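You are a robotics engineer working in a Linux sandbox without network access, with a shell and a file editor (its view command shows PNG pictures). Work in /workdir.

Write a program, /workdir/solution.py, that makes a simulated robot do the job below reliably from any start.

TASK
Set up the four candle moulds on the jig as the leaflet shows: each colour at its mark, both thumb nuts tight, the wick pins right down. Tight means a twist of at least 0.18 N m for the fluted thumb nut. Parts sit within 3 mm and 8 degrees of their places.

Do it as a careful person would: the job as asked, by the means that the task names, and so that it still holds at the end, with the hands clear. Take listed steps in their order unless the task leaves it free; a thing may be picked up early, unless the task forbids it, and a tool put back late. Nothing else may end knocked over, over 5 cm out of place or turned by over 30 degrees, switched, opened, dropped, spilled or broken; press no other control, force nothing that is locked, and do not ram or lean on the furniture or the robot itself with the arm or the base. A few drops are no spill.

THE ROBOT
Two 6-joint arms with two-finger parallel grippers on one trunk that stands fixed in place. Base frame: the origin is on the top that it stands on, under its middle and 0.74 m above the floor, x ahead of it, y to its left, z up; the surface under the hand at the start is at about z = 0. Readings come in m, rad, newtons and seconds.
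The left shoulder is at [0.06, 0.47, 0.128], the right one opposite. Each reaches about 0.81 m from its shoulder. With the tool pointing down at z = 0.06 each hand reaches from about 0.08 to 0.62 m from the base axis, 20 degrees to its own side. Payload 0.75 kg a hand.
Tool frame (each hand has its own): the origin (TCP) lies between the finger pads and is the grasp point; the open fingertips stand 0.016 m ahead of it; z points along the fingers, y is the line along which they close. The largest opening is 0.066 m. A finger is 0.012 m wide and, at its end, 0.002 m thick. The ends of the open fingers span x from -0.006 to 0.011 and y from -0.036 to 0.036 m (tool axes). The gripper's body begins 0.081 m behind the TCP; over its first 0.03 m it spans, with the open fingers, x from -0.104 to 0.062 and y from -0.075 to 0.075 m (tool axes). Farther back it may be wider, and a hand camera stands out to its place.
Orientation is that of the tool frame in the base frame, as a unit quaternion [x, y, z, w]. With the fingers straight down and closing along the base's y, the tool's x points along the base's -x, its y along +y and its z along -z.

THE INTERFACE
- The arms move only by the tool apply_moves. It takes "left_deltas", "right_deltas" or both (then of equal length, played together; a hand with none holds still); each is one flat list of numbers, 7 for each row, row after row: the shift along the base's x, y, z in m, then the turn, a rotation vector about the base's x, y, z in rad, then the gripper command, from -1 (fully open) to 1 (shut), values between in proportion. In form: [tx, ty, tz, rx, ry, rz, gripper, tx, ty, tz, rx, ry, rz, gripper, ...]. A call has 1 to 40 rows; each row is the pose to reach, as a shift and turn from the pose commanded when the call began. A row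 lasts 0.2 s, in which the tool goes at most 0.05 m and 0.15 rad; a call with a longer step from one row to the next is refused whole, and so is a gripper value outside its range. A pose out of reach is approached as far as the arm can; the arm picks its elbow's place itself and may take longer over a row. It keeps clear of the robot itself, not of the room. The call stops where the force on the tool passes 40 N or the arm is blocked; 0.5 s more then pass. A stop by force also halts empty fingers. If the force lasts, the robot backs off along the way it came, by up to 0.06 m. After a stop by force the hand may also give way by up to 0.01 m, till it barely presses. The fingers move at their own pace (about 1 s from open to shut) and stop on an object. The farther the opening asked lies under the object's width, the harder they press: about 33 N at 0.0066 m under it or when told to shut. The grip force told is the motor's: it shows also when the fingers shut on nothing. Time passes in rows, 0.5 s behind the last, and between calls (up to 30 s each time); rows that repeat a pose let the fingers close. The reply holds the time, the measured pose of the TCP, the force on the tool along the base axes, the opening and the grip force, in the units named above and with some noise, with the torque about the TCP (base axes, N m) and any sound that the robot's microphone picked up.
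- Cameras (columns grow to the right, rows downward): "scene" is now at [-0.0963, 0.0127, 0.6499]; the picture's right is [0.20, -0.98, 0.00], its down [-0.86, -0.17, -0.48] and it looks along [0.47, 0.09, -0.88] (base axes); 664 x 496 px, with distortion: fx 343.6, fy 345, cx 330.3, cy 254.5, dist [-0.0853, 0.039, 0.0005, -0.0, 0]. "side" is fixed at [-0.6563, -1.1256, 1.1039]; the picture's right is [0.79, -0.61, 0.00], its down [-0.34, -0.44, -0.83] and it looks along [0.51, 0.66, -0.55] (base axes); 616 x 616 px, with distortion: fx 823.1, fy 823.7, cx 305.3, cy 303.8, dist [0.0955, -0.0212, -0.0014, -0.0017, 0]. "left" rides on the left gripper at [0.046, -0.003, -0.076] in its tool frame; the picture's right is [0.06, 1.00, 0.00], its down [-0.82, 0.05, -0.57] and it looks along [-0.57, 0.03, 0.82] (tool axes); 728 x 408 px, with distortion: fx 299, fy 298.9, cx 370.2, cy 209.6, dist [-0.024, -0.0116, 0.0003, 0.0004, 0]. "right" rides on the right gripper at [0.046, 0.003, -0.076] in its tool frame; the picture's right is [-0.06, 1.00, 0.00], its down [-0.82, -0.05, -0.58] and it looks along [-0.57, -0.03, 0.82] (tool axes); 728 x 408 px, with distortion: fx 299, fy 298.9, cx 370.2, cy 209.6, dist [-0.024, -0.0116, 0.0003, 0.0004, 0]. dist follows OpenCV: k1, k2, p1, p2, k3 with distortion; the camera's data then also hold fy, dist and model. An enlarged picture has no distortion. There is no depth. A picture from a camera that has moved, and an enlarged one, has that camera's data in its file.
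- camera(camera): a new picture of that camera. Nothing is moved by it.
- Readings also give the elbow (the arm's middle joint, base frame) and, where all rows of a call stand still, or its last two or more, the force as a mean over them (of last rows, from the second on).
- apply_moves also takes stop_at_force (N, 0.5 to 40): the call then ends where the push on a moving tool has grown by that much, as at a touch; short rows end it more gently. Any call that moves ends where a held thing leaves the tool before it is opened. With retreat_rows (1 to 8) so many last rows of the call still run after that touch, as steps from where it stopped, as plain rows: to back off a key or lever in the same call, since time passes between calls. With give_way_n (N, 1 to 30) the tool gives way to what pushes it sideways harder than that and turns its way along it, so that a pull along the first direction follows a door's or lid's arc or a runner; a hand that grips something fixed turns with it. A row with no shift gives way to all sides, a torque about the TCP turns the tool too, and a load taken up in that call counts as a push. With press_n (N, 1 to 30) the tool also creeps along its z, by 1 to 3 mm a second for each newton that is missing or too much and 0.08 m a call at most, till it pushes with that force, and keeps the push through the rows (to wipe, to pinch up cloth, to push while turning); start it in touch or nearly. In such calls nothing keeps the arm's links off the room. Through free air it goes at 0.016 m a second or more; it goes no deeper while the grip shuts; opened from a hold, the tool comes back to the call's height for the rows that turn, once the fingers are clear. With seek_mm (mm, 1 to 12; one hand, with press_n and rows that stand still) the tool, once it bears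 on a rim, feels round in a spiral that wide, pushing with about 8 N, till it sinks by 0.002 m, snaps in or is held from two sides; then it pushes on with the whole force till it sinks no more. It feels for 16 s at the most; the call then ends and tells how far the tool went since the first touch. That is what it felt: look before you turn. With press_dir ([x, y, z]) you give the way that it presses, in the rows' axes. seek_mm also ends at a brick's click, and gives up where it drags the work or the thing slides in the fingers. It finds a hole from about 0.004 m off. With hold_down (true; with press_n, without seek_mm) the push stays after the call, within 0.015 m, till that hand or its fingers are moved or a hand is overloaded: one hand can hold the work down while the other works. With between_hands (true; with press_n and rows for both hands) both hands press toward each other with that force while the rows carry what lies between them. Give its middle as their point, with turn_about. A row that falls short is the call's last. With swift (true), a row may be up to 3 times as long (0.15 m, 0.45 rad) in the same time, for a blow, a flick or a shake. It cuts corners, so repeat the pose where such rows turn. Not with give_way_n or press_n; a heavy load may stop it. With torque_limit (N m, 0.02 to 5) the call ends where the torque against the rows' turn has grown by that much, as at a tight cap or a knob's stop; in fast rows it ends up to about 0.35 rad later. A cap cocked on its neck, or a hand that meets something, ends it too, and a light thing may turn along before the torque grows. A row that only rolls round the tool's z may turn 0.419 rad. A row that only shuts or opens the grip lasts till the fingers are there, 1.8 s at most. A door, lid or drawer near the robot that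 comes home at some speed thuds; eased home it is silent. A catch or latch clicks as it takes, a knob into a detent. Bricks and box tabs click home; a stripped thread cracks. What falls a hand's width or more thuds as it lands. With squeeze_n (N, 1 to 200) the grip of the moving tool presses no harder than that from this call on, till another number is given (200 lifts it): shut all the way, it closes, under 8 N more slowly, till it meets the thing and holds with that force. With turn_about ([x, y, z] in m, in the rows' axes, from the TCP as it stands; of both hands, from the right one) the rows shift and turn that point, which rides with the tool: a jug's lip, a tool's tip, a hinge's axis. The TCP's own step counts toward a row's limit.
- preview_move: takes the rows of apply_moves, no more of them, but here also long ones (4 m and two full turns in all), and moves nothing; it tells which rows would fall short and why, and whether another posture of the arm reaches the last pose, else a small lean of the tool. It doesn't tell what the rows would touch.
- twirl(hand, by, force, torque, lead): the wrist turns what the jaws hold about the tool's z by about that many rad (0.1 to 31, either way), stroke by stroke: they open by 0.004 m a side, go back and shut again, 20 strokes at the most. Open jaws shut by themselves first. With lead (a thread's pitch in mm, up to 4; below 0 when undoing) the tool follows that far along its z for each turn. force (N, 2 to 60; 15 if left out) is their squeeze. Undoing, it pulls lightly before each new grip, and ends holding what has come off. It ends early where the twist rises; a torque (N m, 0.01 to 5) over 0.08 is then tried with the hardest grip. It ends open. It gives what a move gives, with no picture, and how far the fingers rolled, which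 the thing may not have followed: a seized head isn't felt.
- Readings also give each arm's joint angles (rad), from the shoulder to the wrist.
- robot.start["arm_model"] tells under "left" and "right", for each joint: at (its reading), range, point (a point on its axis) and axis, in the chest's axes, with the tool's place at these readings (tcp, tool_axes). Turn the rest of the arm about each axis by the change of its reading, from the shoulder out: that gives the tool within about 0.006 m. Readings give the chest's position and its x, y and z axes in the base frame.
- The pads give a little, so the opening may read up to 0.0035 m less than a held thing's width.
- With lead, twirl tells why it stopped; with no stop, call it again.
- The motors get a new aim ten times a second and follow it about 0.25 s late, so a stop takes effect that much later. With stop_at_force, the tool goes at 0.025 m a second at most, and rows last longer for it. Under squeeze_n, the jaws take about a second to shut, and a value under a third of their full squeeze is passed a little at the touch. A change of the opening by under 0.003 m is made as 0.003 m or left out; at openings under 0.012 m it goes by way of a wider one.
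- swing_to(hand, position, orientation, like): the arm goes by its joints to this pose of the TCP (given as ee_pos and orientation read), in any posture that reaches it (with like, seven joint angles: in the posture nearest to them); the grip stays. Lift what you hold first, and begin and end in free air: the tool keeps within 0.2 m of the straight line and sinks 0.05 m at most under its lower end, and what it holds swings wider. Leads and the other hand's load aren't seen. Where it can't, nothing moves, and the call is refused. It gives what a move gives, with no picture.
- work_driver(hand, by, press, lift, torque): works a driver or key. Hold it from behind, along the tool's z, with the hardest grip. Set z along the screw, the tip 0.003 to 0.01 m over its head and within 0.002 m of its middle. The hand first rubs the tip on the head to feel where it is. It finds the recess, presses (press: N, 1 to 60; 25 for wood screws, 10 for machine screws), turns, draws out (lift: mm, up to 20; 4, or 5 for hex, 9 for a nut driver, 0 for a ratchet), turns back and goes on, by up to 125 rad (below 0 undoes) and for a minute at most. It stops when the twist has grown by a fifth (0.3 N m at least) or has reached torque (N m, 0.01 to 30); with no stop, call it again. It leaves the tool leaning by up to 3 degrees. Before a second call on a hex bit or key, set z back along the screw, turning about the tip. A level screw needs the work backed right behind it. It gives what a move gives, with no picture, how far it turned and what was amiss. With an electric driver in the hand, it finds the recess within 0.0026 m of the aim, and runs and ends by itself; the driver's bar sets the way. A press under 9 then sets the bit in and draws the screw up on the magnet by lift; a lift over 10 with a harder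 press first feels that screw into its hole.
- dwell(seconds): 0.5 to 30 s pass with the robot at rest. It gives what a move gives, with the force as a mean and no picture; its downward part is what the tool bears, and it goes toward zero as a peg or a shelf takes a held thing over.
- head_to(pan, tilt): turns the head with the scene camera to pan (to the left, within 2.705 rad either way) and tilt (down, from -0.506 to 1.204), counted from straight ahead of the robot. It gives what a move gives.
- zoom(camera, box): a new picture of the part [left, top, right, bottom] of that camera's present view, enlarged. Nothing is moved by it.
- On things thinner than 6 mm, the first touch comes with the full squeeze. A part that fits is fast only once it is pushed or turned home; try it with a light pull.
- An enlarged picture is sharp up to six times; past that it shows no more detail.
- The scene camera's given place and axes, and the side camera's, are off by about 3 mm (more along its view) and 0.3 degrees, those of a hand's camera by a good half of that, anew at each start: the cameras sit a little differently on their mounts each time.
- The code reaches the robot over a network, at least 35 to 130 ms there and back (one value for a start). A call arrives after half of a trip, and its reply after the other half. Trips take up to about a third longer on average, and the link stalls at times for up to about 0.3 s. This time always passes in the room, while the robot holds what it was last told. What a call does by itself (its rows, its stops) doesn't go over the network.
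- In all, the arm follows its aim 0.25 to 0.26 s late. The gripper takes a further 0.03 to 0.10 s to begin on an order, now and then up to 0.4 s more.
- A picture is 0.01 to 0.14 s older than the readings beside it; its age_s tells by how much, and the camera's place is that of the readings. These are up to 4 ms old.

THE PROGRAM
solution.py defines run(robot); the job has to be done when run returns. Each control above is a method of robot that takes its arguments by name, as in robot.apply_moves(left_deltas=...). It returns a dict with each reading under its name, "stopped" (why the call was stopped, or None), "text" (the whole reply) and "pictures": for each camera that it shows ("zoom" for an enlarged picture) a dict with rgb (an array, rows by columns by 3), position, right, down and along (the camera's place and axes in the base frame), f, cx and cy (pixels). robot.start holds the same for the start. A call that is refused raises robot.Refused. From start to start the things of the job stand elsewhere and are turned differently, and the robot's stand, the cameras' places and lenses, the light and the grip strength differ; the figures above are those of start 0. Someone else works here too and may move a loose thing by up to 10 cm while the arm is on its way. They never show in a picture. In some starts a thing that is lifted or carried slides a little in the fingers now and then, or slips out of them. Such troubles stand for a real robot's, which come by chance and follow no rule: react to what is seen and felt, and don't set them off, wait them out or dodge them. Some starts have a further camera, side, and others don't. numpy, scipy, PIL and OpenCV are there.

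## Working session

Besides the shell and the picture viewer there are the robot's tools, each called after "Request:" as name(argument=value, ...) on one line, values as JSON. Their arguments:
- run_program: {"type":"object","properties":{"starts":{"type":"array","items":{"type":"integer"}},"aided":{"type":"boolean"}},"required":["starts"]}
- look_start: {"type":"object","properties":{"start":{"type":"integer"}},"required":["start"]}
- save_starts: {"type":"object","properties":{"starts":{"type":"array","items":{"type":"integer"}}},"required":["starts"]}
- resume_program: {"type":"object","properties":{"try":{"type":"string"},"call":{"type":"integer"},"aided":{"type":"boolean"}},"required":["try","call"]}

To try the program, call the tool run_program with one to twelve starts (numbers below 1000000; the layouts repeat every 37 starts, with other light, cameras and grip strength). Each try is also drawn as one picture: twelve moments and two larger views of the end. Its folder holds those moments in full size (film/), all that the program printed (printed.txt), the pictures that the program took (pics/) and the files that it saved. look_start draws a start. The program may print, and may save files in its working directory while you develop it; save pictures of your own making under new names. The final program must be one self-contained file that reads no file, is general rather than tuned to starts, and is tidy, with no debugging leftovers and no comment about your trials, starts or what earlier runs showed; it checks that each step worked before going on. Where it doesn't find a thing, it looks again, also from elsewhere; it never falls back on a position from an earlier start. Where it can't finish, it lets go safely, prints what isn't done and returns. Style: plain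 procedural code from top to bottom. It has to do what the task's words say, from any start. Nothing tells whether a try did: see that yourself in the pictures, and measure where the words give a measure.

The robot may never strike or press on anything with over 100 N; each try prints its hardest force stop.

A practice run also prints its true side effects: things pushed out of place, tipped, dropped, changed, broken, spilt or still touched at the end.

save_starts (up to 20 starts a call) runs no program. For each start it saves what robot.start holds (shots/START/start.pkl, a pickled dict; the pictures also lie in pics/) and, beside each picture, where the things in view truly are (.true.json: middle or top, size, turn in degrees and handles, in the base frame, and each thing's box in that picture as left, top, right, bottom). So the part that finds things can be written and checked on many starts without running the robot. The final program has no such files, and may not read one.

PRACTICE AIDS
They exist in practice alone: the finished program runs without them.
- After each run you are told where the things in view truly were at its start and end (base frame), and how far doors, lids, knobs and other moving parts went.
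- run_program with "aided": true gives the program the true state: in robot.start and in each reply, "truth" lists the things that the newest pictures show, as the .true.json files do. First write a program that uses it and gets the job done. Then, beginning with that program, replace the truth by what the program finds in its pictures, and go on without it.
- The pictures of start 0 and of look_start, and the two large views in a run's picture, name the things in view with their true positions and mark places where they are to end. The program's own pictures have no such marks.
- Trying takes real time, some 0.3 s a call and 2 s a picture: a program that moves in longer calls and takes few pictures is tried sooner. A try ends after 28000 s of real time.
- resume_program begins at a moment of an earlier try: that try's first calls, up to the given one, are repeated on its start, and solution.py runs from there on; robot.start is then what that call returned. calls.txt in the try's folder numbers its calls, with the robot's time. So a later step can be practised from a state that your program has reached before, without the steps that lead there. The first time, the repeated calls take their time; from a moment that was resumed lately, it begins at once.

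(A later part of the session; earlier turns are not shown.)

```bash
cd /workdir; cat src/j_steps.py
```

```text
# ---------------------------------------------------------------- taking a part

SQUEEZE = {"seal": 25, "tube": 20, "cap": 20, "bar": 30, "nut": 30, "pin": 20}
HELD_DOUBT = np.r_[2.5 * MM, 0.8 * MM, 2.5 * MM, 2.5 * DEG, 4 * DEG, 2.5 * DEG]
SLIDES = [(0, 0, 0), (0, 4, 0), (0, -4, 0), (0, 0, 8), (0, 0, -8), (4, 0, 0), (-4, 0, 0), (0, 8, 0), (0, 13, 0), (8, 0, 0), (-8, 0, 0)]
SLIDES += [(0, z, sign * pitch) for pitch in (16, 26, 36, 48, 60) for sign in (1, -1) for z in (0, 6)]
SHAFT_RADIUS, SHAFT_END = 1.95 * MM, 2.5 * MM


def learn_arm(hand):
    """Shows the jig to the hand's camera from several sides, to learn how far the arm's readings are off."""
    side, views, fingers, fits = 1 if hand == "left" else -1, [], False, 0
    x, y = cell["jig"][:2, 3]
    arms[hand]["opening"] = FULL_OPEN
    for heading, out in ((-90, 0.1), (-20, 0.1), (-180, 0.13), (-135, 0.06), (-60, 0.16), (90, 0.0)):
        if fits < 3:
            travel(hand, make_pose([x, side * np.clip(side * y + out, 0.03, 0.4), 0.19], attitude(side * heading * DEG)), 0.19)
            views.append(snap(hand))
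            fingers = fingers or find_fingers(hand, views)
            fits += take_bearings(hand, views[-1], fixed_bodies(), loose_bodies()) > 0.55
    arms[hand]["knows jig"] = fits > 1
    if fits < 2:
        raise Trouble(f"the {hand} hand's camera does not find the jig")


def take_turn(hand):
    """Gets the other hand out of the way and this one ready."""
    park(HANDS[hand == "left"])
    if not arms[hand]["knows jig"]:
        learn_arm(hand)


def measure(hand, view, part, guess, doubt, least):
    """Fits a part in the hand camera's picture, beginning from a guess; tells whether the least share of its edges fitted.

    What the part's doubt cannot account for is taken as the arm's error.
    """
    tool, middle = tool_pose(hand), middle_of(*body_of(part))
    M = about(tool[:3, 3] - middle)
    prior = arm_doubt(hand) + M @ np.diag(np.square(doubt)) @ M.T
    view["pose"] = tool @ arms[hand]["eye"]
    others, guess = near(all_bodies(part), middle, 0.1) + [hand_body(hand)], like(part, guess, part["pose"])
    motion, share, cov = fit_edges([view], [(part["model"], guess)], prior, others, tool[:3, 3], (8, 6, 4, 3, 2, 2),
                                   part["pose"] @ inverse(guess))
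    if share > least:
        learn_pose(hand, motion @ guess @ inverse(part["pose"]), prior, cov)
        view["pose"] = tool_pose(hand) @ arms[hand]["eye"]
        part["pose"] = tool_pose(hand) @ inverse(tool) @ motion @ guess
    return share > least


def look_at(hand, part, radius):
    """Measures anew a part that is about to be taken; it may have moved by up to the radius."""
    view, middle, pose = snap(hand), middle_of(*body_of(part)), part["pose"]
    rests = lowest_of(part, pose) - floor_at(middle) < 1.5 * MM
    level = lean_of(pose) < 1.5 * DEG and (rests or part["kind"] == "pin")
    lean = (0.2 if level else 3) * DEG
    doubt, guesses = [3 * MM, 3 * MM, (0.3 if level or rests else 1.5) * MM, lean, lean, 4 * DEG], [pose]
    if radius:
        stances = [make_pose([0, 0, 0], rot_z(yaw)) @ pose for yaw in np.array([0, 9, -9] if period_of(part) or not level else [0]) * DEG]
        found = spot_part(view, part, stances, middle, radius, near(all_bodies(part), middle, 0.1) + [hand_body(hand)],
                          loose=(4 * MM, 1.5 * DEG + lean), count=4)
        guesses = [fit for score, fit in found if score > 0.2 and length(middle_of(part["model"], fit) - middle) < radius][:2] + guesses
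    least = 0.45 if part["kind"] in ("nut", "pin") else 0.6 if radius and level else 0.5
    if not any(measure(hand, view, part, guess, doubt, least) for guess in guesses):
        part["mishaps"] += 1
        lose(part)
        raise Trouble(f"the {part['name']} is not where it was")


def come_down(hand, goal, side, height, hop=10 * MM):
    """Glides down to a pose, and again from a little above until the tool is near enough; tells what is left, in the tool's axes."""
    for attempt in range(4):
        if attempt:
            glide(hand, shifted(goal, -hop * goal[:3, 2]))
        glide(hand, goal, 6 * MM)
        off = gap(goal, tool_pose(hand))
        if length(off[:2]) < side and abs(off[2]) < height:
            break
    return off[:3] @ goal[:3, :3]


def take(hand, part, grip):
    """Looks at a part from above and from close by, closes the fingers on it, and lifts it clear.

    Tells whether it did: a part that is found to have moved needs another plan first.
    """
    arm, points = arms[hand], obstacles(but=part)
    part["pose"], hold = grip["pose"], inverse(grip["pose"]) @ grip["tool"]
    local = carry(inverse(hold), part["model"]["points"])
    overlap = np.clip(TIP - local[np.abs(local[:, 0]) < 32 * MM, 2].min(), 5 * MM, 45 * MM)
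    for back in np.arange(0.04, 0.15, 0.02) + overlap:
        hover = backed(grip["tool"], back)
        if clearance(hover, grip["opening"], points) > 15 * MM or margin_of(joints_for(hand, hover)) < 0.05:
            break
    arm["opening"] = grip["opening"]
    travel(hand, hover, OVER_ALL + TIP)
    look_at(hand, part, 25 * MM)
    moved = gap(part["pose"] @ hold, grip["tool"])
    if length(moved[:3]) > 7 * MM or length(moved[3:]) > 12 * DEG:
        return False
    glide(hand, backed(part["pose"] @ hold, overlap + 6 * MM), 0.012)
    look_at(hand, part, 0)
    part["mishaps"] += 1
    left = come_down(hand, off_the_floor(part["pose"] @ hold, grip["width"]), 1.8 * MM, 1.2 * MM)
    if length(left[:2]) < 5 * MM and left[2] < max(5 * MM, depth_of(part, hold) - 2.5 * MM):
        set_fingers(hand, 0, squeeze_n=SQUEEZE[part["kind"]])
    if arm["opening"] or not width_of(part) - 5 * MM < arm["width"] < grip["width"] + 2.5 * MM:
        set_fingers(hand, max(grip["opening"], arm["width"] + 4 * MM))
        glide(hand, backed(tool_pose(hand), back), 0.012, free=False)
        raise Trouble(f"the fingers have not closed on the {part['name']}")
    rise = rise_at(part, part["pose"])
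    arm["holds"], arm["grip"], part["mishaps"] = part, centred(part, inverse(tool_pose(hand)) @ part["pose"], arm["width"]), 2
    lose(part)
    lift(hand, rise)
    check_held(hand, snap(hand))
    return True


def centred(part, grip, width):
    """A part's pose in the tool frame once the pads, at this width, have pushed it into their middle and laid themselves on it."""
    up, across = grip[:3, 2] * [1, 0, 1] / length(grip[[0, 2], 2]), np.array([0, 1.0, 0])
    square = make_pose([0, 0, 0], np.c_[across, np.cross(up, across), up])
    spin, on_flats = yaw_of(inverse(square) @ grip), SIDES.get(part["colour"]) and width < width_of(part) + 1 * MM
    square, pinch = spun(square, spin - wrap(spin, period_of(part) if on_flats else 15 * DEG)), [0, 0, PINCH_Z[part["kind"]] * MM]
    x, y, z = carry(grip, pinch)
    return shifted(square, [x, np.sign(y) * offset_of(part), z] - carry(square, pinch))


def fit_held(hand, view, others):
    """Fits the held part after each of the slides that it may have made, until one fits well; tells whether it was made out."""
    arm, part, best = arms[hand], arms[hand]["holds"], (-np.inf, 0, None)
    pinch = carry(arm["grip"], [0, 0, PINCH_Z[part["kind"]] * MM]) * [1, 0, 1]
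    for x, z, pitch in SLIDES:
        guess = nudged(arm["grip"], np.array([x * MM, 0, z * MM, 0, pitch * DEG, 0]), pinch)
        motion, share, _ = fit_edges([view], [(part["model"], guess)], HELD_DOUBT, others, pinch, (12, 8, 6, 4, 3, 2, 2))
        score = evidence(view, (part["model"], motion @ guess), others) * (1 - abs(pitch) / 150)
        best = max(best, (score, share, motion @ guess), key=lambda fit: (fit[1] > 0.5, fit[0]))
        if best[1] > 0.7:
            break
    if best[1] > 0.5:
        arm["grip"] = best[2]
    return best[1] > 0.5


def shaft_match(view, head, ends, others):
    """How well a hand camera's picture shows a shaft that runs from a pin's head to each of these places, and ends there.

    The shaft runs up or down the picture, so it is followed row by row: edges along it count for it, edges across against.
    """
    eye, f = view["pose"][:3, 3], view["f"][0]
    sigma = max(0.8, f / 900)
    energy, rows = edge_energy(view, sigma, True), np.arange(0, len(view["rgb"]), 1.5 * sigma)
    a, b = project(view, head), project(view, ends)
    near_scale, far_scale = (f / carry(inverse(view["pose"]), p)[..., 2:] for p in (head, ends))
    share = np.clip((rows - a[1]) / (b[:, 1:] - a[1] + 1e-6), 0, 1)
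    scale = (1 - share) * near_scale + share * far_scale
    points = head + (share * far_scale / scale)[..., None] * (ends - head)[:, None]
    shows = (share < 1) & (share * np.abs(b[:, 1:] - a[1]) > 12 * MM * near_scale)
    shows[shows] = unhidden(eye, points[shows], others)
    middle, half = project(view, points), SHAFT_RADIUS * scale[..., None] * [1, 0]
    left, inner, right = (sample(energy[..., 0], middle + side * half) for side in (-1, 0, 1))
    flanks = (np.sqrt(np.maximum(left, 0) * np.maximum(right, 0)) - 0.3 + 4 * np.minimum(inner, 0)) * shows
    arc = np.arange(-60, 61, 30) * DEG
    normals = np.c_[np.sin(arc), np.cos(arc)] * np.sign(b[:, 1] - a[1])[:, None, None]
    rim = (sample(energy, b[:, None] + 0.92 * SHAFT_RADIUS * far_scale[..., None] * normals) * doubled(normals)).sum(-1)
    end_shows = in_frame(view, b) & (np.abs(b[:, 1] - a[1]) > 10 * MM * near_scale) & unhidden(eye, ends, others)
    return flanks.sum(1) * 270 * sigma / f + 8 * (np.maximum(rim, 0).mean(1) - 0.3) * end_shows


def follow_shaft(hand, view, others, axis, step, inertia):
    """Swings the held pin about its head, from an axis that it had, to where the picture shows its shaft; tells how well it does."""
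    grip = arms[hand]["grip"]
    head, long = carry(grip, [0, 0, PINCH_Z["pin"] * MM]), PINCH_Z["pin"] * MM - SHAFT_END
    pitch, aside = (x.ravel() for x in np.meshgrid(np.arange(-70, 71) * step, np.arange(-2.4 * DEG, 2.41 * DEG, min(step, 0.6 * DEG))))
    axes = np.c_[np.sin(np.arctan2(axis[0], axis[2]) + pitch), aside, np.cos(np.arctan2(axis[0], axis[2]) + pitch)]
    axes /= length(axes)[:, None]
    match, change = shaft_match(view, head, head - long * axes, others), length(axes - axis)
    index = (match - inertia * ramp(change, 0, 2 * DEG) - 6 * change).argmax()
    across = np.cross(axes[index], grip[:3, 0]) / length(np.cross(axes[index], grip[:3, 0]))
    arms[hand]["grip"] = make_pose(head - PINCH_Z["pin"] * MM * axes[index], np.c_[np.cross(across, axes[index]), across, axes[index]])
    return match[index]


def find_point(hand, view, others, axis):
    """Measures how the held pin leans, from enlarged pictures of its point; tells whether that was seen."""
    arm, match = arms[hand], 0
    follow_shaft(hand, view, others, axis, 1.4 * DEG, 15)
    for _ in range(3 if held_pose(hand)[2, 3] > (MOUTH_Z["pin"] - 20) * MM or not floor_at(held_pose(hand)[:3, 3]) else 0):
        point = arm["grip"][:3, 3]
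        match = follow_shaft(hand, close_up(hand, view, point, 28 * MM), others[:1], arm["grip"][:3, 2], 0.2 * DEG, 1.5)
        if length(arm["grip"][:3, 3] - point) < 12 * MM:
            break
    return match > 1.5


def check_held(hand, view):
    """Measures how the part sits in the fingers; tells whether it could be made out."""
    arm, part, tool = arms[hand], arms[hand]["holds"], tool_pose(hand)
    part["last seen"] = tool[:3, 3]
    if arm["width"] < max(width_of(part) - 6 * MM, 3.5 * MM):
        arm["holds"] = None
        raise Trouble(f"the {part['name']} has slipped out of the fingers")
    view, others, axis = dict(view, pose=arm["eye"]), [hand_body(hand, np.eye(4))], arm["grip"][:3, 2]
    if held_pose(hand)[2, 3] < STUD_TOP * MM:
        others += [(model, inverse(tool) @ pose) for model, pose in near(fixed_bodies(), held_pose(hand)[:3, 3], 0.01)]
    seen = fit_held(hand, view, others)
    return find_point(hand, view, others, axis) if part["kind"] == "pin" else seen


def held_pose(hand):
    return tool_pose(hand) @ arms[hand]["grip"]


# ---------------------------------------------------------------- putting a part down

AIM_AHEAD = {"cap": 0.4 * MM, "nut": -0.7 * MM}
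DODGES = np.array([(0, 0), (-0.5, 0), (0, 0), (0.7, 0), (0, 0.8), (0, -0.8), (-1.2, 0), (-0.6, 0.7), (-0.6, -0.7), (1.2, 0)]) * MM


def look_ahead(hand):
    """One picture for both the held part and the jig; tells whether the part could be made out."""
    view = snap(hand)
    seen = check_held(hand, view)
    held = arms[hand]["holds"]["model"], held_pose(hand)
    take_bearings(hand, view, fixed_bodies(), near(loose_bodies(), held[1][:3, 3], 0.15) + [held])
    return seen


def plan_put(hand, pose, points, bound=HOPELESS):
    """The best way to bring the held part to a pose, as it sits in the fingers now."""
    arm = arms[hand]
    return dict(best_grip(hand, arm["holds"], pose, inverse(arm["grip"]), arm["width"] + 1 * MM, points, bound), grip=arm["grip"])


def tool_for(hand, plan, offset):
    """The tool pose that has the held part at an offset from where the plan puts it."""
    grip = arms[hand]["grip"]
    return shifted(like(arms[hand]["holds"], plan["pose"], plan["tool"] @ grip), offset) @ inverse(grip)


def has_turned(hand, plan):
    """Whether the held part has turned in the fingers since a plan was made."""
    return arms[hand]["grip"][:3, 2] @ plan["grip"][:3, 2] < np.cos(8 * DEG)


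def bring_over(hand, pose, height):
    """Carries the held part over everything to a height above a pose, and returns the plan for going on down."""
    part = arms[hand]["holds"]
    for _ in range(4):
        plan = plan_put(hand, pose, obstacles())
        if "tool" not in plan:
            break
        goal, local = tool_for(hand, plan, [0, 0, height]), carry(arms[hand]["grip"], part["model"]["points"])
        level = OVER_ALL + 5 * MM + max(TIP, *(-(local @ tool[2, :3]).min() for tool in (tool_pose(hand), goal)))
        travel(hand, raised(goal, level), level)
        look_ahead(hand)
        if not has_turned(hand, plan):
            goal = tool_for(hand, plan, [0, 0, height])
            drive(hand, along_line(hand, raised(goal, tool_pose(hand)[2, 3] - 0.01), goal, arms[hand]["q"][5]))
            return plan
    raise Trouble(f"the {part['name']} cannot be put down as it sits in the fingers")


def let_go(hand, opening):
    """Takes the push off, opens the fingers and lifts them clear of the part."""
    arm, part = arms[hand], arms[hand]["holds"]
    part["pose"], arm["holds"] = held_pose(hand), None
    set_fingers(hand, opening)
    lift(hand, max(carry(part["pose"], part["model"]["points"])[:, 2].max() - carry(tool_pose(hand), [0, 0, TIP])[2], 0) + 12 * MM)


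def put_on_table(hand, stopover):
    """Lowers the held part onto a bare place of the table and lets it go."""
    part = arms[hand]["holds"]
    plan = bring_over(hand, stopover["pose"], 0.02)
    check_held(hand, snap(hand))
    glide(hand, tool_for(hand, plan, [0, 0, -3 * MM]), 4 * MM, free=False)
    let_go(hand, plan["opening"])
    stood = stands(part["pose"]) and part["pose"][2, 3] < 4 * MM
    part["pose"] = make_pose(part["pose"][:3, 3] * [1, 1, 0], rot_z(yaw_of(part["pose"]))) if stood else None
    part["stopovers"], part["mishaps"] = part["stopovers"] + 1, 0 if stood else 2


def set_aside(hand):
    """Puts what the hand holds on the table, as upright as it can."""
    part, points, best = arms[hand]["holds"], obstacles(), (HOPELESS, None)
    check_held(hand, snap(hand))
    for middle in (None, tool_pose(hand)[:3, 3]):
        for stopover in standing_stopovers(part, points, middle) + leaning_stopovers(part, points, middle):
            price = stopover["price"] + 4 * (middle is not None)
            best = min(best, (price + plan_put(hand, stopover["pose"], points, best[0] - price)["cost"], stopover), key=lambda way: way[0])
    if best[1] is None:
        raise Trouble(f"there is no place to put the {part['name']} down")
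    put_on_table(hand, best[1])


def enter(hand, kind, plan, mouth):
    """Aims from close above, and brings the held part down into the mouth of its place; tells whether it went in.

    A seal goes only as far as the finger inside it lets it. A nut that lands on its stud's rim turns in the fingers.
    """
    glide(hand, tool_for(hand, plan, mouth + [0, 0, 9 * MM]), 6 * MM)
    if not look_ahead(hand):
        raise Trouble(f"the {kind} cannot be made out in the fingers")
    if has_turned(hand, plan):
        return False
    come_down(hand, tool_for(hand, plan, mouth + [0, 0, 3.5 * MM]), (0.7 if kind == "nut" else 1.4) * MM, 2 * MM, 6 * MM)
    finger_room = fingertips(tool_for(hand, plan, [0, 0, 0]), arms[hand]["width"])[:, 2].min() - plan["pose"][2, 3]
    depth = {"seal": max(3 * MM, finger_room + 0.6 * MM), "nut": 7 * MM}.get(kind, 9 * MM)
    glide(hand, tool_for(hand, plan, mouth - [0, 0, depth]), 3 * MM, free=False)
    if kind == "nut":
        look_ahead(hand)
    sunk = MOUTH_Z[kind] * MM - held_pose(hand)[2, 3]
    if kind == "seal":
        return sunk > 0.8 * MM and length((held_pose(hand) - plan["pose"])[:2, 3]) < 1.8 * MM
    return sunk > 3 * MM and not has_turned(hand, plan)


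def push_home(hand, kind, plan):
    """Pushes the held part down to its seat, or a nut to the start of its thread; tells whether it has got there.

    A pin that is all but home can be pressed down afterwards, and a nut that is well on its stud drops the rest of the way.
    """
    glide(hand, tool_for(hand, plan, [0, 0, NUT_START - 3 * MM if kind == "nut" else -6 * MM]), 5 * MM, free=False)
    look_ahead(hand)
    return held_pose(hand)[2, 3] - plan["pose"][2, 3] < {"pin": 12, "nut": 14}.get(kind, 2.5) * MM


def put_on_jig(hand, place):
    """Brings the held part over its place and down into it; where it lands on the rim, it is lifted and aimed a little differently.

    The aim is counted along the hand camera's view, in which a part's chamfers make it seem a little off, and across it.
    """
    kind, plan = place["kind"], None
    rise = (MOUTH_Z[kind] - SEAT_Z[kind]) * MM
    for ahead, aside in DODGES:
        if kind != "pin" and abs(arms[hand]["grip"][2, 2]) < np.cos(42 * DEG):
            raise Trouble(f"the {kind} has turned too far in the fingers")
        if plan is None or has_turned(hand, plan):
            plan = bring_over(hand, place["pose"], rise + 18 * MM)
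            look_ahead(hand)
        mouth = rot_z(heading_of(plan["tool"])) @ [AIM_AHEAD.get(kind, 0) + ahead, aside, rise]
        if not has_turned(hand, plan) and enter(hand, kind, plan, mouth) and (kind == "seal" or push_home(hand, kind, plan)):
            let_go(hand, 14 * MM if kind == "seal" else plan["opening"])
            return
        lift(hand, max((MOUTH_Z[kind] + 18) * MM - lowest_of(arms[hand]["holds"], held_pose(hand)), 3 * MM))
        look_ahead(hand)
    raise Trouble(f"the {place['name']} does not go in")


# ---------------------------------------------------------------- pressing seals and pins, tightening nuts

NUT_START = 7.7 * MM
NUT_OPENING = 41 * MM
WOUND_BACK, WOUND_ON = -2.6, 2.8
TIGHT, TIGHT_ENOUGH = 0.30, 0.26


def hover_over(hand, part, point, opening, headings):
    """Takes the fingertips over a point at a part; returns the hand, the tool pose that has them on it, and a picture from there."""
    points, now, best = around(obstacles(but=part), part["pose"]), tool_pose(hand), (TOO_COSTLY, None, None)
    for other, tilt, heading in itertools.product(HANDS, np.array(TILTS) * DEG, headings):
        R = attitude(heading, tilt)
        low = make_pose(point + [0, 0, 6.5 * MM * abs(np.sin(tilt))] - R @ [2 * MM, 0, TIP], R)
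        turn = length(gap(low, now)[3:])
        cost = strain(other, low, 28 * MM) + 5 * (other != hand) + 0.5 * turn + (turn > 12 * DEG)
        if cost < best[0]:
            best = min(best, (cost + crowding(low, opening - 10 * MM, points)[0], other, low), key=lambda way: way[0])
    _, other, low = best
    if other is None:
        raise Trouble(f"no hand reaches the {part['name']}")
    take_turn(other)
    arms[other]["opening"], over = opening, shifted(low, [0, 0, 28 * MM])
    if other == hand and length(gap(over, now)[3:]) < 12 * DEG and length(gap(over, now)[:2]) < 0.035:
        glide(other, over)
    else:
        travel(other, over, OVER_ALL + TIP)
    view = snap(other)
    take_bearings(other, view, fixed_bodies(), [body_of(part)])
    return other, low, view


def push_down(hand, low, beyond):
    """Goes down by steps toward somewhat beyond a pose, as long as the tool follows, and up again; tells whether it got to the pose."""
    for height in (16 * MM, 10 * MM, 5 * MM, 0, -beyond):
        glide(hand, shifted(low, [0, 0, height]), 4 * MM, free=False)
        short = tool_pose(hand)[2, 3] - low[2, 3]
        if short > height + 4.5 * MM:
            break
    glide(hand, shifted(low, [0, 0, 28 * MM]), 8 * MM, free=False)
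    return short < 1.8 * MM


def high_side(hand, view, part):
    """The highest point of a seal that sticks askew on its spigot; nothing if it does not."""
    others, best = fixed_bodies() + [hand_body(hand)], (0, part["pose"])
    for rise, lean in ((0, 0), (6, 0), (16, 0), (6, 10), (11, 15), (15, 8)):
        for way in np.arange(0, 360 if lean else 1, 60) * DEG:
            guess = nudged(part["pose"], np.r_[0, 0, rise * MM, lean * DEG * rot_z(way)[:, 0]])
            pose = fit_edges([view], [(part["model"], guess)], [1.5 * MM, 1.5 * MM, 4 * MM, 6 * DEG, 6 * DEG, 2 * DEG], others,
                             reaches=(6, 4, 3, 2, 2))[0] @ guess
            best = max(best, (evidence(view, (part["model"], pose), others), pose), key=lambda fit: fit[0])
    points = carry(best[1], part["model"]["points"])
    askew = lean_of(best[1]) > 9 * DEG and points[:, 2].max() > (SPIGOT_TOP + 2) * MM
    return points[points[:, 2] > points[:, 2].max() - 1 * MM].mean(0) if askew else None


def press_seal(hand, part, place):
    """Pushes a seal down with the fingertips astride its spigot, after righting it if it sticks askew. Returns the hand that did."""
    part["pose"] = seat_in(place, part)
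    middle, yaw = place["pose"][:3, 3], yaw_of(part["pose"])
    for attempt in range(6):
        hand, low, view = hover_over(hand, part, middle + [0, 0, HEIGHT["seal"] * MM], 2 * (BORE[part["colour"]] + 2.2) * MM,
                                     yaw + 90 * DEG + np.arange(0, 6.28, period_of(part) or 15 * DEG))
        high = None if attempt % 2 else high_side(hand, view, part)
        if high is not None:
            point = high[:2] - 1.5 * MM * (high - middle)[:2] / length((high - middle)[:2])
            hand, low, _ = hover_over(hand, part, np.r_[point, (SPIGOT_TOP + 1) * MM], 3 * MM,
                                      heading_of(low) + np.arange(0, 360, 30) * DEG)
            push_down(hand, low, 1.5 * MM)
        elif push_down(hand, low, 5 * MM):
            return hand
    raise Trouble(f"the {place['name']} does not go down")


def press_pin(hand, part, place):
    """Pushes a pin right down by its head. Returns the hand that did."""
    hand, low, _ = hover_over(hand, part, carry(place["pose"], [0, 0, HEIGHT["pin"] * MM]), 3 * MM, np.arange(0, 360, 30) * DEG)
    push_down(hand, low, 6 * MM)
    arms[hand]["opening"] = 30 * MM
    lift(hand, 5 * MM)
    return hand


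def on_stud(place, z, heading):
    """The upright tool pose for a nut that has its foot at the height z."""
    return make_pose([*place["pose"][:2, 3], z + 4 * MM + TIP], attitude(heading))


def roll_to(hand, angle, step, **options):
    """Turns the wrist's last joint alone, by about step a row."""
    arm = arms[hand]
    while abs(angle - arm["command"][5]) > 1e-6:
        turn = np.clip(angle - arm["command"][5], -2.75, 2.75)
        send(hand, [arm["command"] + np.eye(6)[5] * turn], step, **options)


def find_nut(hand, part, place):
    """Measures how high a nut is on its stud, and how it is turned."""
    view, best = snap(hand), (0.5, None)
    take_bearings(hand, view, fixed_bodies(), [body_of(part)])
    for rise in (0, -2 * MM, 2 * MM, -4 * MM, 5 * MM):
        for yaw in (0, 10 * DEG, 20 * DEG) if best[0] < 0.75 else ():
            guess = make_pose([*place["pose"][:2, 3], part["pose"][2, 3] + rise], rot_z(yaw))
            motion, share, _ = fit_edges([view], [(part["model"], guess)], [0.5 * MM, 0.5 * MM, 3 * MM, DEG, DEG, 8 * DEG],
                                         [hand_body(hand)], middle_of(part["model"], guess), (4, 3, 2, 2))
            best = max(best, (share, motion @ guess), key=lambda fit: fit[0])
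    if best[1] is None:
        raise Trouble(f"the {place['name']} is not on its stud")
    part["pose"] = best[1]
    return best[1][2, 3] - place["pose"][2, 3]


def spin_nut(hand, step):
    """One stroke with a light grip; tells whether the nut resisted."""
    set_fingers(hand, 0, squeeze_n=15)
    drive(hand, [joints_for(hand, shifted(tool_pose(hand), [0, 0, -1.2 * MM]), arms[hand]["q"][5])], free=False)
    try:
        roll_to(hand, WOUND_ON, step, torque_limit=0.1)
    except Trouble:
        return True
    return False


def tighten_nut(hand):
    """Turns on in small steps with the hardest grip, until the nut is tight or the fingers slip.

    Tells the greatest twist, as the mean of three steps, that the nut has borne.
    """
    arm, twists, borne = arms[hand], [0.0, 0.0], 0.0
    set_fingers(hand, 0, squeeze_n=200)
    width = arm["width"]
    while len(twists) < 28 and borne < TIGHT and arm["width"] > width - 1.2 * MM:
        send(hand, [arm["command"] + np.eye(6)[5] * (0.025 if twists[-1] < 0.18 else 0.014)] * 3)
        twists.append(arm["twist"])
        borne = max(borne, np.mean(twists[-3:]))
    return borne


def screw_down(part, place):
    """Runs a nut down its stud stroke by stroke, and tightens it. Returns the hand that did."""
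    z = max(part["pose"][2, 3], place["pose"][2, 3])
    hand = min(HANDS, key=lambda hand: length((place["pose"][:3, 3] - SHOULDER[hand])[:2]))
    arm, tries, lows, resisted = arms[hand], 0, 0, False
    take_turn(hand)
    outward = np.arctan2(*(place["pose"][:3, 3] - SHOULDER[hand])[1::-1])
    arm["opening"], over = NUT_OPENING, on_stud(place, z + 25 * MM, outward - WOUND_BACK)
    travel(hand, over, OVER_ALL + TIP)
    for _ in range(24):
        height = find_nut(hand, part, place)
        heading = heading_of(tool_pose(hand)) + arm["q"][5] - WOUND_BACK
        heading += wrap(yaw_of(part["pose"]) - heading, 30 * DEG)
        come_down(hand, on_stud(place, part["pose"][2, 3], heading), 1.5 * MM, 1.5 * MM, 5 * MM)
        lows = lows + 1 if height < 1 * MM else 0
        if (resisted and height < 3.2 * MM) or lows > 2:
            twist, lows = tighten_nut(hand), 0
            resisted, done = twist > 0.15, twist >= (TIGHT if tries < 2 else TIGHT_ENOUGH)
            tries += resisted
        else:
            resisted, done = spin_nut(hand, 0.13 if height < 2.2 * MM else 0.4), False
        set_fingers(hand, NUT_OPENING)
        if done or not arm["in step"]:
            glide(hand, on_stud(place, part["pose"][2, 3] + 25 * MM, heading_of(tool_pose(hand))), 8 * MM, free=False)
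        if done:
            return hand
        if not arm["in step"]:
            regain_command(hand)
        roll_to(hand, WOUND_BACK, 0.4)
    raise Trouble(f"the {place['name']} does not get tight")


def seat_in(place, part):
    """The pose that a part has in a place, turned as nearly as it can be like the part now."""
    if part["kind"] == "nut":
        return spun(place["pose"], yaw_of(inverse(place["pose"]) @ part["pose"]))
    return like(part, place["pose"], part["pose"])


def sits(hand, part, place):
    """Looks whether a part that was let go sits in its place."""
    if part["kind"] == "nut":
        return abs(find_nut(hand, part, place)) < 3.6 * MM
    view, seat = snap(hand), seat_in(place, part)
    part["pose"] = seat
    take_bearings(hand, view, fixed_bodies(), near(loose_bodies(), seat[:3, 3], 0.15))
    fits = measure(hand, view, part, seat, [1 * MM, 1 * MM, 2 * MM, 2 * DEG, 2 * DEG, 2 * DEG], 0.45 if part["kind"] == "pin" else 0.62)
    off, part["pose"] = gap(part["pose"], seat), seat
    return fits and length(off[:2]) < 2.5 * MM and abs(off[2]) < (2.6 if part["kind"] == "pin" else 3.6) * MM and length(off[3:]) < 6 * DEG


def count_as_seated(part, place):
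    part["pose"] = seat_in(place, part)
    part["seat"], place["part"], part["mishaps"] = place, part, 0


def settle(hand, part, place):
    """Does what is left for a part that is on its place, and checks that it sits there."""
    if part["kind"] == "seal":
        hand = press_seal(hand, part, place)
    elif part["kind"] == "nut":
        hand = screw_down(part, place)
    elif part["kind"] == "pin" and part["pose"][2, 3] - place["pose"][2, 3] > 2.5 * MM:
        hand = press_pin(hand, part, place)
    if not sits(hand, part, place):
        raise Trouble(f"the {place['name']} does not sit in its place")
    count_as_seated(part, place)


def carry_out(move):
    """Makes a move; where it fails, its grip is avoided from then on."""
    hand, part, target = move["hand"], move["part"], move["to"]
    middle = middle_of(*body_of(part))
    take_turn(hand)
    try:
        if not take(hand, part, move["take"]):
            return
        if "kind" in target:
            put_on_jig(hand, target)
            settle(hand, part, target)
        else:
            put_on_table(hand, target)
    except Trouble:
        failed_grips.append((hand, move["take"]["tool"], middle))
        raise
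```

```bash
cd /workdir; cat src/k_hunt.py src/h_survey.py
```

```text
# ---------------------------------------------------------------- the hunt for a part that may lie anyhow

SEARCH_STEPS = {"seal": (15, 20, 15), "tube": (15, 10, 20), "cap": (15, 20, 20), "bar": (15, 8, 30), "nut": (15, 20, 30), "pin": (15, 5, 30)}
LOOKOUT_Z = 0.19


def marks_model():
    model = new_model()
    for y in STATION_Y.values():
        add_solid(model, 4, (7, 18), PLATE_TOP - 2, PLATE_TOP + 2, (-38.1, y))
    return model


def lookalike_bodies(part):
    """The known things that could be taken for a part by their colour; every other hunt for a nut leaves out the yellow mould too."""
    tints = [part["colour"] or part["kind"]] + ["yellow"] * (part["kind"] == "nut" and part["hunts"] % 2)
    akin = [other for other in parts if not other["seat"] or (other["colour"] or other["kind"]) in tints]
    return [body_of(other) for other in akin if other["pose"] is not None] + [(marks_model(), cell["jig"])]


def look_down_on(point, eyes, also=()):
    """Takes a picture of a point with a hand's camera, past other things and from another side than the eyes have it."""
    bodies, best = near(all_bodies(), point, 0.15), (2 * TOO_COSTLY, None, None)
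    sights = np.array([*point + np.array([[0, 0, 6], [18, 0, 6], [-18, 0, 6], [0, 18, 6], [0, -18, 6]]) * MM, *also])
    for hand, heading, tilt in itertools.product(HANDS, np.arange(0, 360, 30) * DEG, np.array([0, 16, 32, -16, -32]) * DEG):
        R = attitude(heading, tilt)
        eye, ray = R @ arms[hand]["eye"][:3, 3], R @ rot_y(-22 * DEG)[:, 2]
        height = raised(make_pose([0, 0, 0], R), LOOKOUT_Z)[2, 3] + eye[2]
        tool = make_pose(point + ray * (height - point[2]) / ray[2] - eye, R)
        cost = strain(hand, tool, 0) + 2 * length(roomy(tool)[:3, 3] - tool[:3, 3]) / MM + 5 * length(tool[:3, 3] - tool_pose(hand)[:3, 3])
        cost += sum(10 * ramp(ray @ (point - other) / length(point - other), np.cos(45 * DEG), 1) for other in eyes)
        if cost < best[0]:
            local = carry(inverse(tool @ arms[hand]["eye"]), sights)
            seen = unhidden(tool[:3, 3] + eye, sights, bodies + [(hand_model(66), tool)]) & (local[:, 1] > -0.6 * local[:, 2])
            cost += 15 * np.mean(~seen) + 90 * ramp(clearance(tool, FULL_OPEN, cell["big things"]), 0.02, 0)
            best = min(best, (cost, hand, tool), key=lambda way: way[0])
    _, hand, tool = best
    if hand is None:
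        return None
    take_turn(hand)
    arms[hand]["opening"] = FULL_OPEN
    travel(hand, tool, LOOKOUT_Z)
    view = dict(snap(hand), hand=hand)
    take_bearings(hand, view, fixed_bodies(), loose_bodies())
    return view


def without_fingers(view, hand):
    """A picture of a hand's camera with the fingers painted over in the table's colour."""
    fingers = cv2.GaussianBlur(cv2.dilate(covered(view, [hand_body(hand)], 4), np.ones((11, 11))), (0, 0), 3)[..., None]
    return dict(view, rgb=np.float32(view["rgb"] * (1 - fingers) + fingers * (np.exp(view["wood"]) - 12)), cache={})


def all_turns(part):
    """All the ways that a part can be turned, in steps that the fitting bridges; a bar is spun about its length."""
    lean_step, yaw_step, spin_step = np.array(SEARCH_STEPS[part["kind"]]) * DEG
    spins = turned_stances(make_pose([0, 0, 0], rot_y(-90 * DEG * (part["kind"] == "bar"))), period_of(part), spin_step)
    return [stance @ spin for lean in np.arange(0, (91 if part["kind"] in REVERSIBLE else 181) * DEG, lean_step)
            for stance in turned_stances(make_pose([0, 0, 0], rot_y(lean)), 2 * np.pi, yaw_step / max(np.sin(lean), 1e-3)) for spin in spins]


def crossing(eyes, points):
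    """Where the rays from the eyes through the points come nearest to each other."""
    across = [1.001 * np.eye(3) - np.outer(p - eye, p - eye) / length(p - eye) ** 2 for eye, p in zip(eyes, points)]
    return np.linalg.solve(sum(across), sum(A @ p for A, p in zip(across, points)))


def scope_of(part):
    """The middle of a part's colour, how far the part extends from there, and how far off that middle may be guessed."""
    heart = np.array([0, 0, PINCH_Z["pin"] if part["kind"] == "pin" else HEIGHT[part["kind"]] / 2]) * MM
    slack = {"bar": 45, "tube": 30, "seal": 24, "cap": 22}.get(part["kind"], 16) * MM
    return heart, length(part["model"]["points"] - heart).max(), slack


def fit_anyhow(part, views, point):
    """The pose that fits the pictures best for a part that has the middle of its colour near a point, and how well it does."""
    model, hue, others = part["model"], part["hue"], near(all_bodies(), point, 0.15)
    heart, extent, slack = scope_of(part)
    grain, guesses, best = np.clip(extent / 60, 0.7 * MM, 1.1 * MM), [], (-np.inf, 0, None)
    patches = [patch_of(view, point, extent + slack + 6 * grain, grain) for view in views]
    for turn in all_turns(part):
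        pose = shifted(turn, point - carry(turn, heart))
        slid = [slid_onto(patch, hue, model, pose, point[2], int(slack / grain)) for patch in patches]
        middle = crossing([view["pose"][:3, 3] for view in views], [carry(fit, heart) for _, fit in slid])
        pose = shifted(pose, middle - point)
        guesses.append((sum(score for score, _ in slid) - ramp(lowest_of(part, pose), -8 * MM, -20 * MM), pose))
    patches = [patch_of(view, point, extent + slack, grain / 2) for view in views]
    for _, pose in sorted(guesses, key=lambda guess: -guess[0])[:24]:
        pose = fit_edges(patches, [(model, pose)], [4 * MM] * 3 + [10 * DEG] * 3, others, carry(pose, heart), (10, 8, 6, 4, 3, 3))[0] @ pose
        fits = [fit_edges([patch], [(model, pose)], [1.5 * MM] * 3 + [DEG] * 3, others, carry(pose, heart), (4, 2, 2)) for patch in patches]
        colour = np.mean([max(colour_match(patch, hue, model, fit[0] @ pose, others), 0) for patch, fit in zip(patches, fits)]) ** 0.5
        score = sum(evidence(patch, (model, fit[0] @ pose), others) for patch, fit in zip(patches, fits)) * colour
        if lowest_of(part, pose) > -5 * MM:
            best = max(best, (score, np.mean([fit[1] for fit in fits]) * min(colour / 0.38, 1), pose), key=lambda fit: fit[0])
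    return best[1:]


def laid(part, pose):
    """A fitted pose the right way up, and put onto the floor where it all but lies there."""
    pose = flipped(part, pose) if part["kind"] in REVERSIBLE and pose[2, 2] < 0 else pose
    middle = middle_of(part["model"], pose)
    floor = np.r_[middle[:2], floor_at(middle)]
    if lean_of(pose) < 4 * DEG and abs(pose[2, 3] - floor[2]) < 3 * MM:
        return make_pose(floor, rot_z(yaw_of(pose)))
    return resting(part, pose, floor) if lowest_of(part, pose) - floor[2] < 2.5 * MM else pose


def examine(part, eye, point):
    """Finds where on the ray from an eye to a point a part's colour is, and looks there from two sides; tells the pose if it is the part."""
    ray = point + np.outer(np.arange(0, 0.15, 3 * MM), (eye - point) / (eye - point)[2])
    ray = ray[unhidden(eye, ray, all_bodies()) | (ray[:, 2] > 0.14)]
    point, strength, views = ray[0], -0.1 * ray[:, 2], []
    radius = sum(scope_of(part)[1:])
    for attempt in range(4):
        view = look_down_on(point, [eye] + [view["pose"][:3, 3] for view in views], () if attempt else ray[::5])
        if view is None:
            break
        blur = 0.3 * SPAN[part["kind"]] * view["f"][0] / length(point - view["pose"][:3, 3])
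        colour = cv2.GaussianBlur(colour_map(view, part["hue"]) * (1 - covered(view, lookalike_bodies(part), 4)), (0, 0), blur)
        strength = strength + sample(colour, project(view, ray)[None])[0] * in_frame(view, project(view, ray)) * (1 - ray[:, 2])
        aim, point = point, ray[strength.argmax()]
        if length(point - aim) > 0.025:
            views = []
            continue
        views.append(without_fingers(close_up(view["hand"], view, point, radius), view["hand"]))
        if len(views) == 2:
            score, pose = fit_anyhow(part, views, point)
            return laid(part, pose) if score > 0.6 and not is_taken(part, pose, 0.12) else None
    return None


def outlooks(part):
    """Views in which to look for a part: the head's, a hand's of where it was last and of the jig's far side, the head's to both sides."""
    last = [] if part["last seen"] is None else [part["last seen"] * [1, 1, 0]]
    ahead = np.arctan2(cell["jig"][1, 3], 0.75)
    for where in [ahead, *last, *carry(cell["jig"], [[0.08, 0.1, 0], [0.08, -0.1, 0], [0.19, -0.3, 0]]), ahead + 0.9, ahead - 0.9]:
        for hand in () if np.ndim(where) else HANDS:
            park(hand)
        view = look_down_on(where, [cell["plain"]["pose"][:3, 3]]) if np.ndim(where) else look_round(where, 1.0)
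        if view is not None:
            yield view


def clues(part):
    """Where a part may be, as points low on the rays from an eye: on the place where it was last, or at a patch of its colour."""
    for place in places_for(part) if part["last seen"] is not None else ():
        if length((part["last seen"] - place["pose"][:3, 3])[:2]) < 0.025:
            yield place["pose"][:3, 3] + [0, 0, 0.5], place["pose"][:3, 3] * [1, 1, 0] + [0, 0, 5 * MM]
    for view in outlooks(part):
        for point in likely_places(view, colour_map(view, part["hue"]), SPAN[part["kind"]], cell["jig"][:3, 3], TABLE_REACH,
                                   5 * MM, 2, lookalike_bodies(part)):
            yield view["pose"][:3, 3], point


def find_anyhow(part):
    """Follows the clues until one leads to the part."""
    examined = []
    for eye, point in clues(part):
        if len(examined) < 8 and point[0] > MAST[-1, 0] and all(length(point - other) > 0.025 for other in examined):
            examined.append(point)
            pose = examine(part, eye, point)
            if pose is not None:
                return pose
    raise Trouble(f"the {part['name']} is not to be found")


def can_be_dragged(part):
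    """Whether the hunt has found a part, and it is not a tall one that would fall over."""
    return part["pose"] is not None and part["hunts"] > 0 and not (part["kind"] in ("tube", "pin") and stands(part["pose"]))


def is_stuck(part):
    """Whether a part on the table has had two more grips fail on it where it lies."""
    failures = sum(length(middle_of(*body_of(part)) - middle) < 0.012 for _, _, middle in failed_grips)
    return failures % 3 == 2 and lowest_of(part, part["pose"]) < 3 * MM


def drag(part):
    """Draws a part toward more room with the shut fingers pressed on its top, across its thinnest so that it falls flat if it is on edge."""
    shape, middle = carry(part["pose"], part["model"]["points"]), middle_of(*body_of(part))
    things, plumb, ways = cKDTree(obstacles(but=part)[:, :2]), middle + np.outer(np.arange(60), [0, 0, MM]), []
    for way in (rot_z(angle)[:, 0] for angle in np.arange(0, 360, 5) * DEG):
        there = shape + 0.035 * way
        room = min(things.query(there[:, :2])[0].min(), (front_at(there[:, 1]) - there[:, 0]).min(), 0.03)
        ways.append((2 * room - np.ptp(shape @ way), way))
    _, way = max(ways, key=lambda option: option[0])
    part["mishaps"] = 2
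    failed_grips.append((None, None, middle))
    top = plumb[(~unhidden(middle + [0, 0, 1], plumb, [body_of(part)])).sum()]
    hand, low, _ = hover_over(HANDS[int(middle[1] < 0)], part, top, 3 * MM, np.arange(0, 360, 30) * DEG)
    look_at(hand, part, 0)
    low = shifted(low, middle_of(*body_of(part)) - middle)
    low = off_the_floor(shifted(low, [0, 0, -12 * MM]), 3 * MM)
    glide(hand, low, 4 * MM, free=False)
    glide(hand, shifted(low, 0.035 * way), 4 * MM, free=False)
    lift(hand, 0.03)


def hunt(part):
    """Finds a part that is missing. If it is on its place it stays there: a nut is screwed on, a seal or a pin pressed down."""
    part["hunts"] += 1
    part["pose"], part["mishaps"] = find_anyhow(part), 1
    rise, lean = {"seal": (21, 30), "nut": (19, 20), "pin": (14, 5)}.get(part["kind"], (0, 0))
    for place in places_for(part):
        off = gap(part["pose"], seat_in(place, part))
        if length(off[:2]) < 3 * MM and abs(off[2]) < 2 * MM and length(off[3:]) < 5 * DEG and part["kind"] != "nut":
            count_as_seated(part, place)
        elif length(off[:2]) < 3 * MM and off[2] < rise * MM and length(off[3:]) < lean * DEG:
            part["mishaps"] = 2
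            settle(HANDS[int(place["pose"][1, 3] < 0)], part, place)


# ---------------------------------------------------------------- the survey of the table

SURE, LIKELY = 0.55, 0.42
TABLE_REACH = 0.72

parts = []
places = []


def rack_model():
    model = new_model()
    add_prism(model, 4, (12, 85), 0, RACK_TOP)
    return model


RACK = rack_model()


def head_view(picture):
    view = make_view(picture)
    view["pose"] = view["read"] @ cell.get("head error", np.eye(4))
    return view


def panorama():
    """The head camera's whole view in three times the detail, put together from nine enlarged pictures."""
    plain = cell["plain"] = head_view(cell["robot"].camera(camera="scene")["pictures"]["scene"])
    height, width = plain["rgb"].shape[:2]
    f, size = 3 * plain["f"][0], (3 * width, 3 * height)
    total, weight = np.zeros(size[::-1] + (3,), np.float32), np.full(size[::-1], 1e-6, np.float32)
    for left in np.linspace(0, 0.64 * width, 3):
        for top in np.linspace(0, 0.64 * height, 3):
            box = [int(left), int(top), int(left + 0.36 * width), int(top + 0.36 * height)]
            tile = head_view(cell["robot"].zoom(camera="scene", box=box)["pictures"]["zoom"])
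            scale = f / tile["f"][0]
            warp = np.c_[np.eye(2) * scale, 3 * plain["centre"] - scale * tile["centre"]]
            rows, columns = (np.minimum(np.arange(n), np.arange(n)[::-1]) for n in tile["rgb"].shape[:2])
            fade = cv2.warpAffine(np.minimum.outer(rows, columns).astype(np.float32), warp, size)
            total += cv2.warpAffine(tile["rgb"], warp, size, borderMode=cv2.BORDER_REPLICATE) * fade[..., None]
            weight += fade
    return dict(plain, rgb=total / weight[..., None], f=np.array([f, f]), centre=3 * plain["centre"], dist=np.zeros(5), cache={})


def find_jig(view):
    """Finds the jig, and from its standing level on the table how far the head camera is off."""
    stances = [make_pose([0, 0, 0], rot_z(yaw)) for yaw in np.arange(-24, 25, 6) * DEG]
    found = spot(view, "jig", "steel", JIG, stances, np.array([0.28, 0.0]), 0.4, loose=(4 * MM, 0.4 * DEG), count=8)
    if not found or found[0][0] < SURE:
        return False
    seen, along = found[0][1], view["pose"][:3, 2]
    cell["jig"] = make_pose(seen[:3, 3] - along * seen[2, 3] / along[2], rot_z(yaw_of(seen)))
    view["pose"] = cell["plain"]["pose"] = cell["jig"] @ inverse(seen) @ view["pose"]
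    cell["head error"] = inverse(view["read"]) @ view["pose"]
    return True


def list_the_work():
    """The parts, and their places in the order of the leaflet."""
    for kind in SEAT_Z:
        spots = [(None, y) for y in STUD_Y] if kind in ("bar", "nut") else STATION_Y.items()
        for colour, y in spots:
            part = new_part(kind, None if kind == "pin" else colour)
            name = f"{colour} {kind}" if colour else f"{'left' if y > 0 else 'right'} {kind}"
            pose = cell["jig"] @ make_pose([0, y * MM, SEAT_Z[kind] * MM], rot_z(90 * DEG))
            parts.append(part)
            places.append({"kind": kind, "colour": part["colour"], "name": name, "y": y, "pose": pose, "part": None})


def places_for(part):
    return [place for place in places if place["part"] is None and (place["kind"], place["colour"]) == (part["kind"], part["colour"])]


def body_of(part):
    return part["model"], part["pose"]


def lose(part):
    """Forgets where a part is, but not where it was last."""
    if part["seat"]:
        part["seat"]["part"] = None
    if part["pose"] is not None:
        part["last seen"] = middle_of(*body_of(part))
    part["seat"] = part["pose"] = None


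def fixed_bodies():
    """The jig and what is seated on it."""
    return [(JIG, cell["jig"])] + [body_of(part) for part in parts if part["seat"]]


def loose_parts():
    held = [arm["holds"] for arm in arms.values()]
    return [part for part in parts if not part["seat"] and not any(part is other for other in held)]


def loose_bodies():
    """The rack and the parts that are known to lie about."""
    rack = [(RACK, cell["rack"])] if "rack" in cell else []
    return rack + [body_of(part) for part in loose_parts() if part["pose"] is not None]


def all_bodies(but=None):
    return [body for body in fixed_bodies() + loose_bodies() if but is None or body[1] is not but["pose"]]


def near(bodies, point, radius):
    return [(model, pose) for model, pose in bodies if length((middle_of(model, pose) - point)[:2]) < radius + radius_of(model)]


def is_taken(part, pose, share=0.35):
    """Whether another part is already known to be there, within a share of their sizes."""
    middle = middle_of(part["model"], pose)
    return any(length(middle_of(*body_of(other)) - middle) < share * (SPAN[part["kind"]] + SPAN[other["kind"]])
               for other in parts if other is not part and other["pose"] is not None)


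def levelled(part, pose, stance):
    """A pose that was fitted, put back on the stance's height and lean."""
    turned = make_pose([0, 0, 0], rot_z(yaw_of(pose @ inverse(stance)))) @ stance
    return shifted(turned, (middle_of(part["model"], pose) - middle_of(part["model"], turned)) * [1, 1, 0])


def sightings(view, part, others, odd):
    """Where on the table a part may be, as (score, pose); odd says whether it may also have fallen over."""
    kinds = [upright_stances(part)] + ([lying_stances(part)] if odd and part["kind"] == "tube" else [])
    return [(score, levelled(part, pose, stances[0])) for stances in kinds
            for score, pose in spot_part(view, part, stances, cell["jig"][:3, 3], TABLE_REACH, others)]


def recognise(view, wanted):
    """Gives each wanted part the place that matches it best: first the plain cases, then those half hidden or fallen."""
    for least, odd in ((SURE, False), (LIKELY, True)):
        missing, bodies = [part for part in wanted if part["pose"] is None], all_bodies()
        found = {part["name"]: part for part in missing}
        found = {name: sightings(view, part, bodies, odd) for name, part in found.items()}
        for score, pose, part in sorted([(*fit, part) for part in missing for fit in found[part["name"]]], key=lambda fit: -fit[0]):
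            if score > least and part["pose"] is None and not is_taken(part, pose):
                part["pose"] = pose


def is_there(view, part, pose, slack, least):
    """Whether a part is seen at about a pose; nothing where it would be too well hidden to tell."""
    body, middle = (part["model"], pose), middle_of(part["model"], pose)
    others = near(all_bodies(part), middle, 0.12)
    if len(edges_in_view(view, [body], others)[0]) < max(0.3 * len(edges_in_view(view, [body])[0]), 20):
        return None
    motion, share, _ = fit_edges([view], [body], [slack, slack, 0.5 * MM, 0.3 * DEG, 0.3 * DEG, 2 * DEG], others, middle, (5, 3, 2, 2))
    colour = max(colour_match(view, part["hue"], part["model"], motion @ pose, others), 0)
    return bool(share * colour ** 0.5 > least and length(carry(motion, middle) - middle) < 3 * slack)


def pins_in(rack):
    return [rack @ make_pose([0, y * RACK_PITCH * MM, PIN_FOOT * MM]) for y in (-1.5, -0.5, 0.5, 1.5)]


def find_rack(view):
    """The rack is under a row of evenly spaced black heads."""
    pin, best = part_model("pin"), (0.5, None)
    heads = likely_places(view, colour_map(view, "black"), SPAN["pin"], cell["jig"][:3, 3], TABLE_REACH, (PIN_FOOT + 100) * MM, 40)
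    for a, b in itertools.combinations(heads * [1, 1, 0], 2):
        for share in (-0.5, 0.5, 1.5) if abs(length(b - a) - RACK_PITCH * MM) < 7 * MM else ():
            rack = make_pose(a + share * (b - a), rot_z(np.arctan2(a[0] - b[0], b[1] - a[1])))
            motion, fitted, _ = fit_edges([view], [(RACK, rack)] + [(pin, pose) for pose in pins_in(rack)],
                                          [4 * MM, 4 * MM, 0.2 * MM, 0.1 * DEG, 0.1 * DEG, 4 * DEG], reaches=(12, 8, 4, 3, 2))
            best = max(best, (fitted, motion @ rack), key=lambda fit: fit[0])
    if best[1] is not None:
        cell["rack"] = make_pose(best[1][:3, 3] * [1, 1, 0], rot_z(yaw_of(best[1])))


def find_pins(view, wanted):
    """Gives the wanted pins those holes of the rack that are seen to have one."""
    if "rack" not in cell:
        find_rack(view)
    for pose in pins_in(cell["rack"]) if "rack" in cell else ():
        if wanted and not is_taken(wanted[0], pose) and is_there(view, wanted[0], pose, 2.5 * MM, 0.25):
            wanted.pop(0)["pose"] = pose


def look_round(pan, tilt):
    """Turns the head and takes in its whole view, placed by the jig where that is in sight."""
    take_readings(cell["robot"].head_to(pan=float(pan), tilt=float(tilt)))
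    view = panorama()
    if "jig" in cell:
        motion, share, _ = fit_edges([view], fixed_bodies(), [2 * MM] * 3 + [0.2 * DEG] * 3, (), view["pose"][:3, 3], (8, 5, 3, 2))
        view["pose"] = inverse(motion) @ view["pose"] if share > 0.5 else view["pose"]
    return view


def check_seats(view):
    """A seated part that has nothing on it may have been knocked off."""
    filled = [place for place in places if place["part"]]
    for index, place in enumerate(filled):
        bare = not any(abs(other["y"] - place["y"]) < 50 for other in filled[index + 1:])
        if bare and is_there(view, place["part"], place["part"]["pose"], 1.2 * MM, 0.2) is False:
            place["part"]["mishaps"] = 2
            lose(place["part"])


def survey():
    """With both hands out of the way, finds the jig and the loose parts from the head camera.

    A part that has had two mishaps may lie anyhow, and is left to the hunt.
    """
    for hand in HANDS:
        park(hand)
    for pan in (np.arctan2(cell["jig"][1, 3], 0.75),) if "jig" in cell else (0.05, 0.5, -0.4):
        view = look_round(pan, 1.0)
        if "jig" in cell or find_jig(view):
            break
    else:
        raise Trouble("the jig is not to be found")
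    cell["big things"] = big_things(view, cell["jig"][0, 3] + 0.12)
    if not places:
        list_the_work()
    check_seats(view)
    for part in loose_parts():
        if part["pose"] is not None and (part["mishaps"] > 1 or is_there(view, part, part["pose"], 2.5 * MM, 0.3) is False):
            lose(part)
    wanted = [part for part in loose_parts() if part["pose"] is None and part["mishaps"] < 2]
    find_pins(view, [part for part in wanted if part["kind"] == "pin"])
    recognise(view, [part for part in wanted if part["kind"] != "pin"])
```

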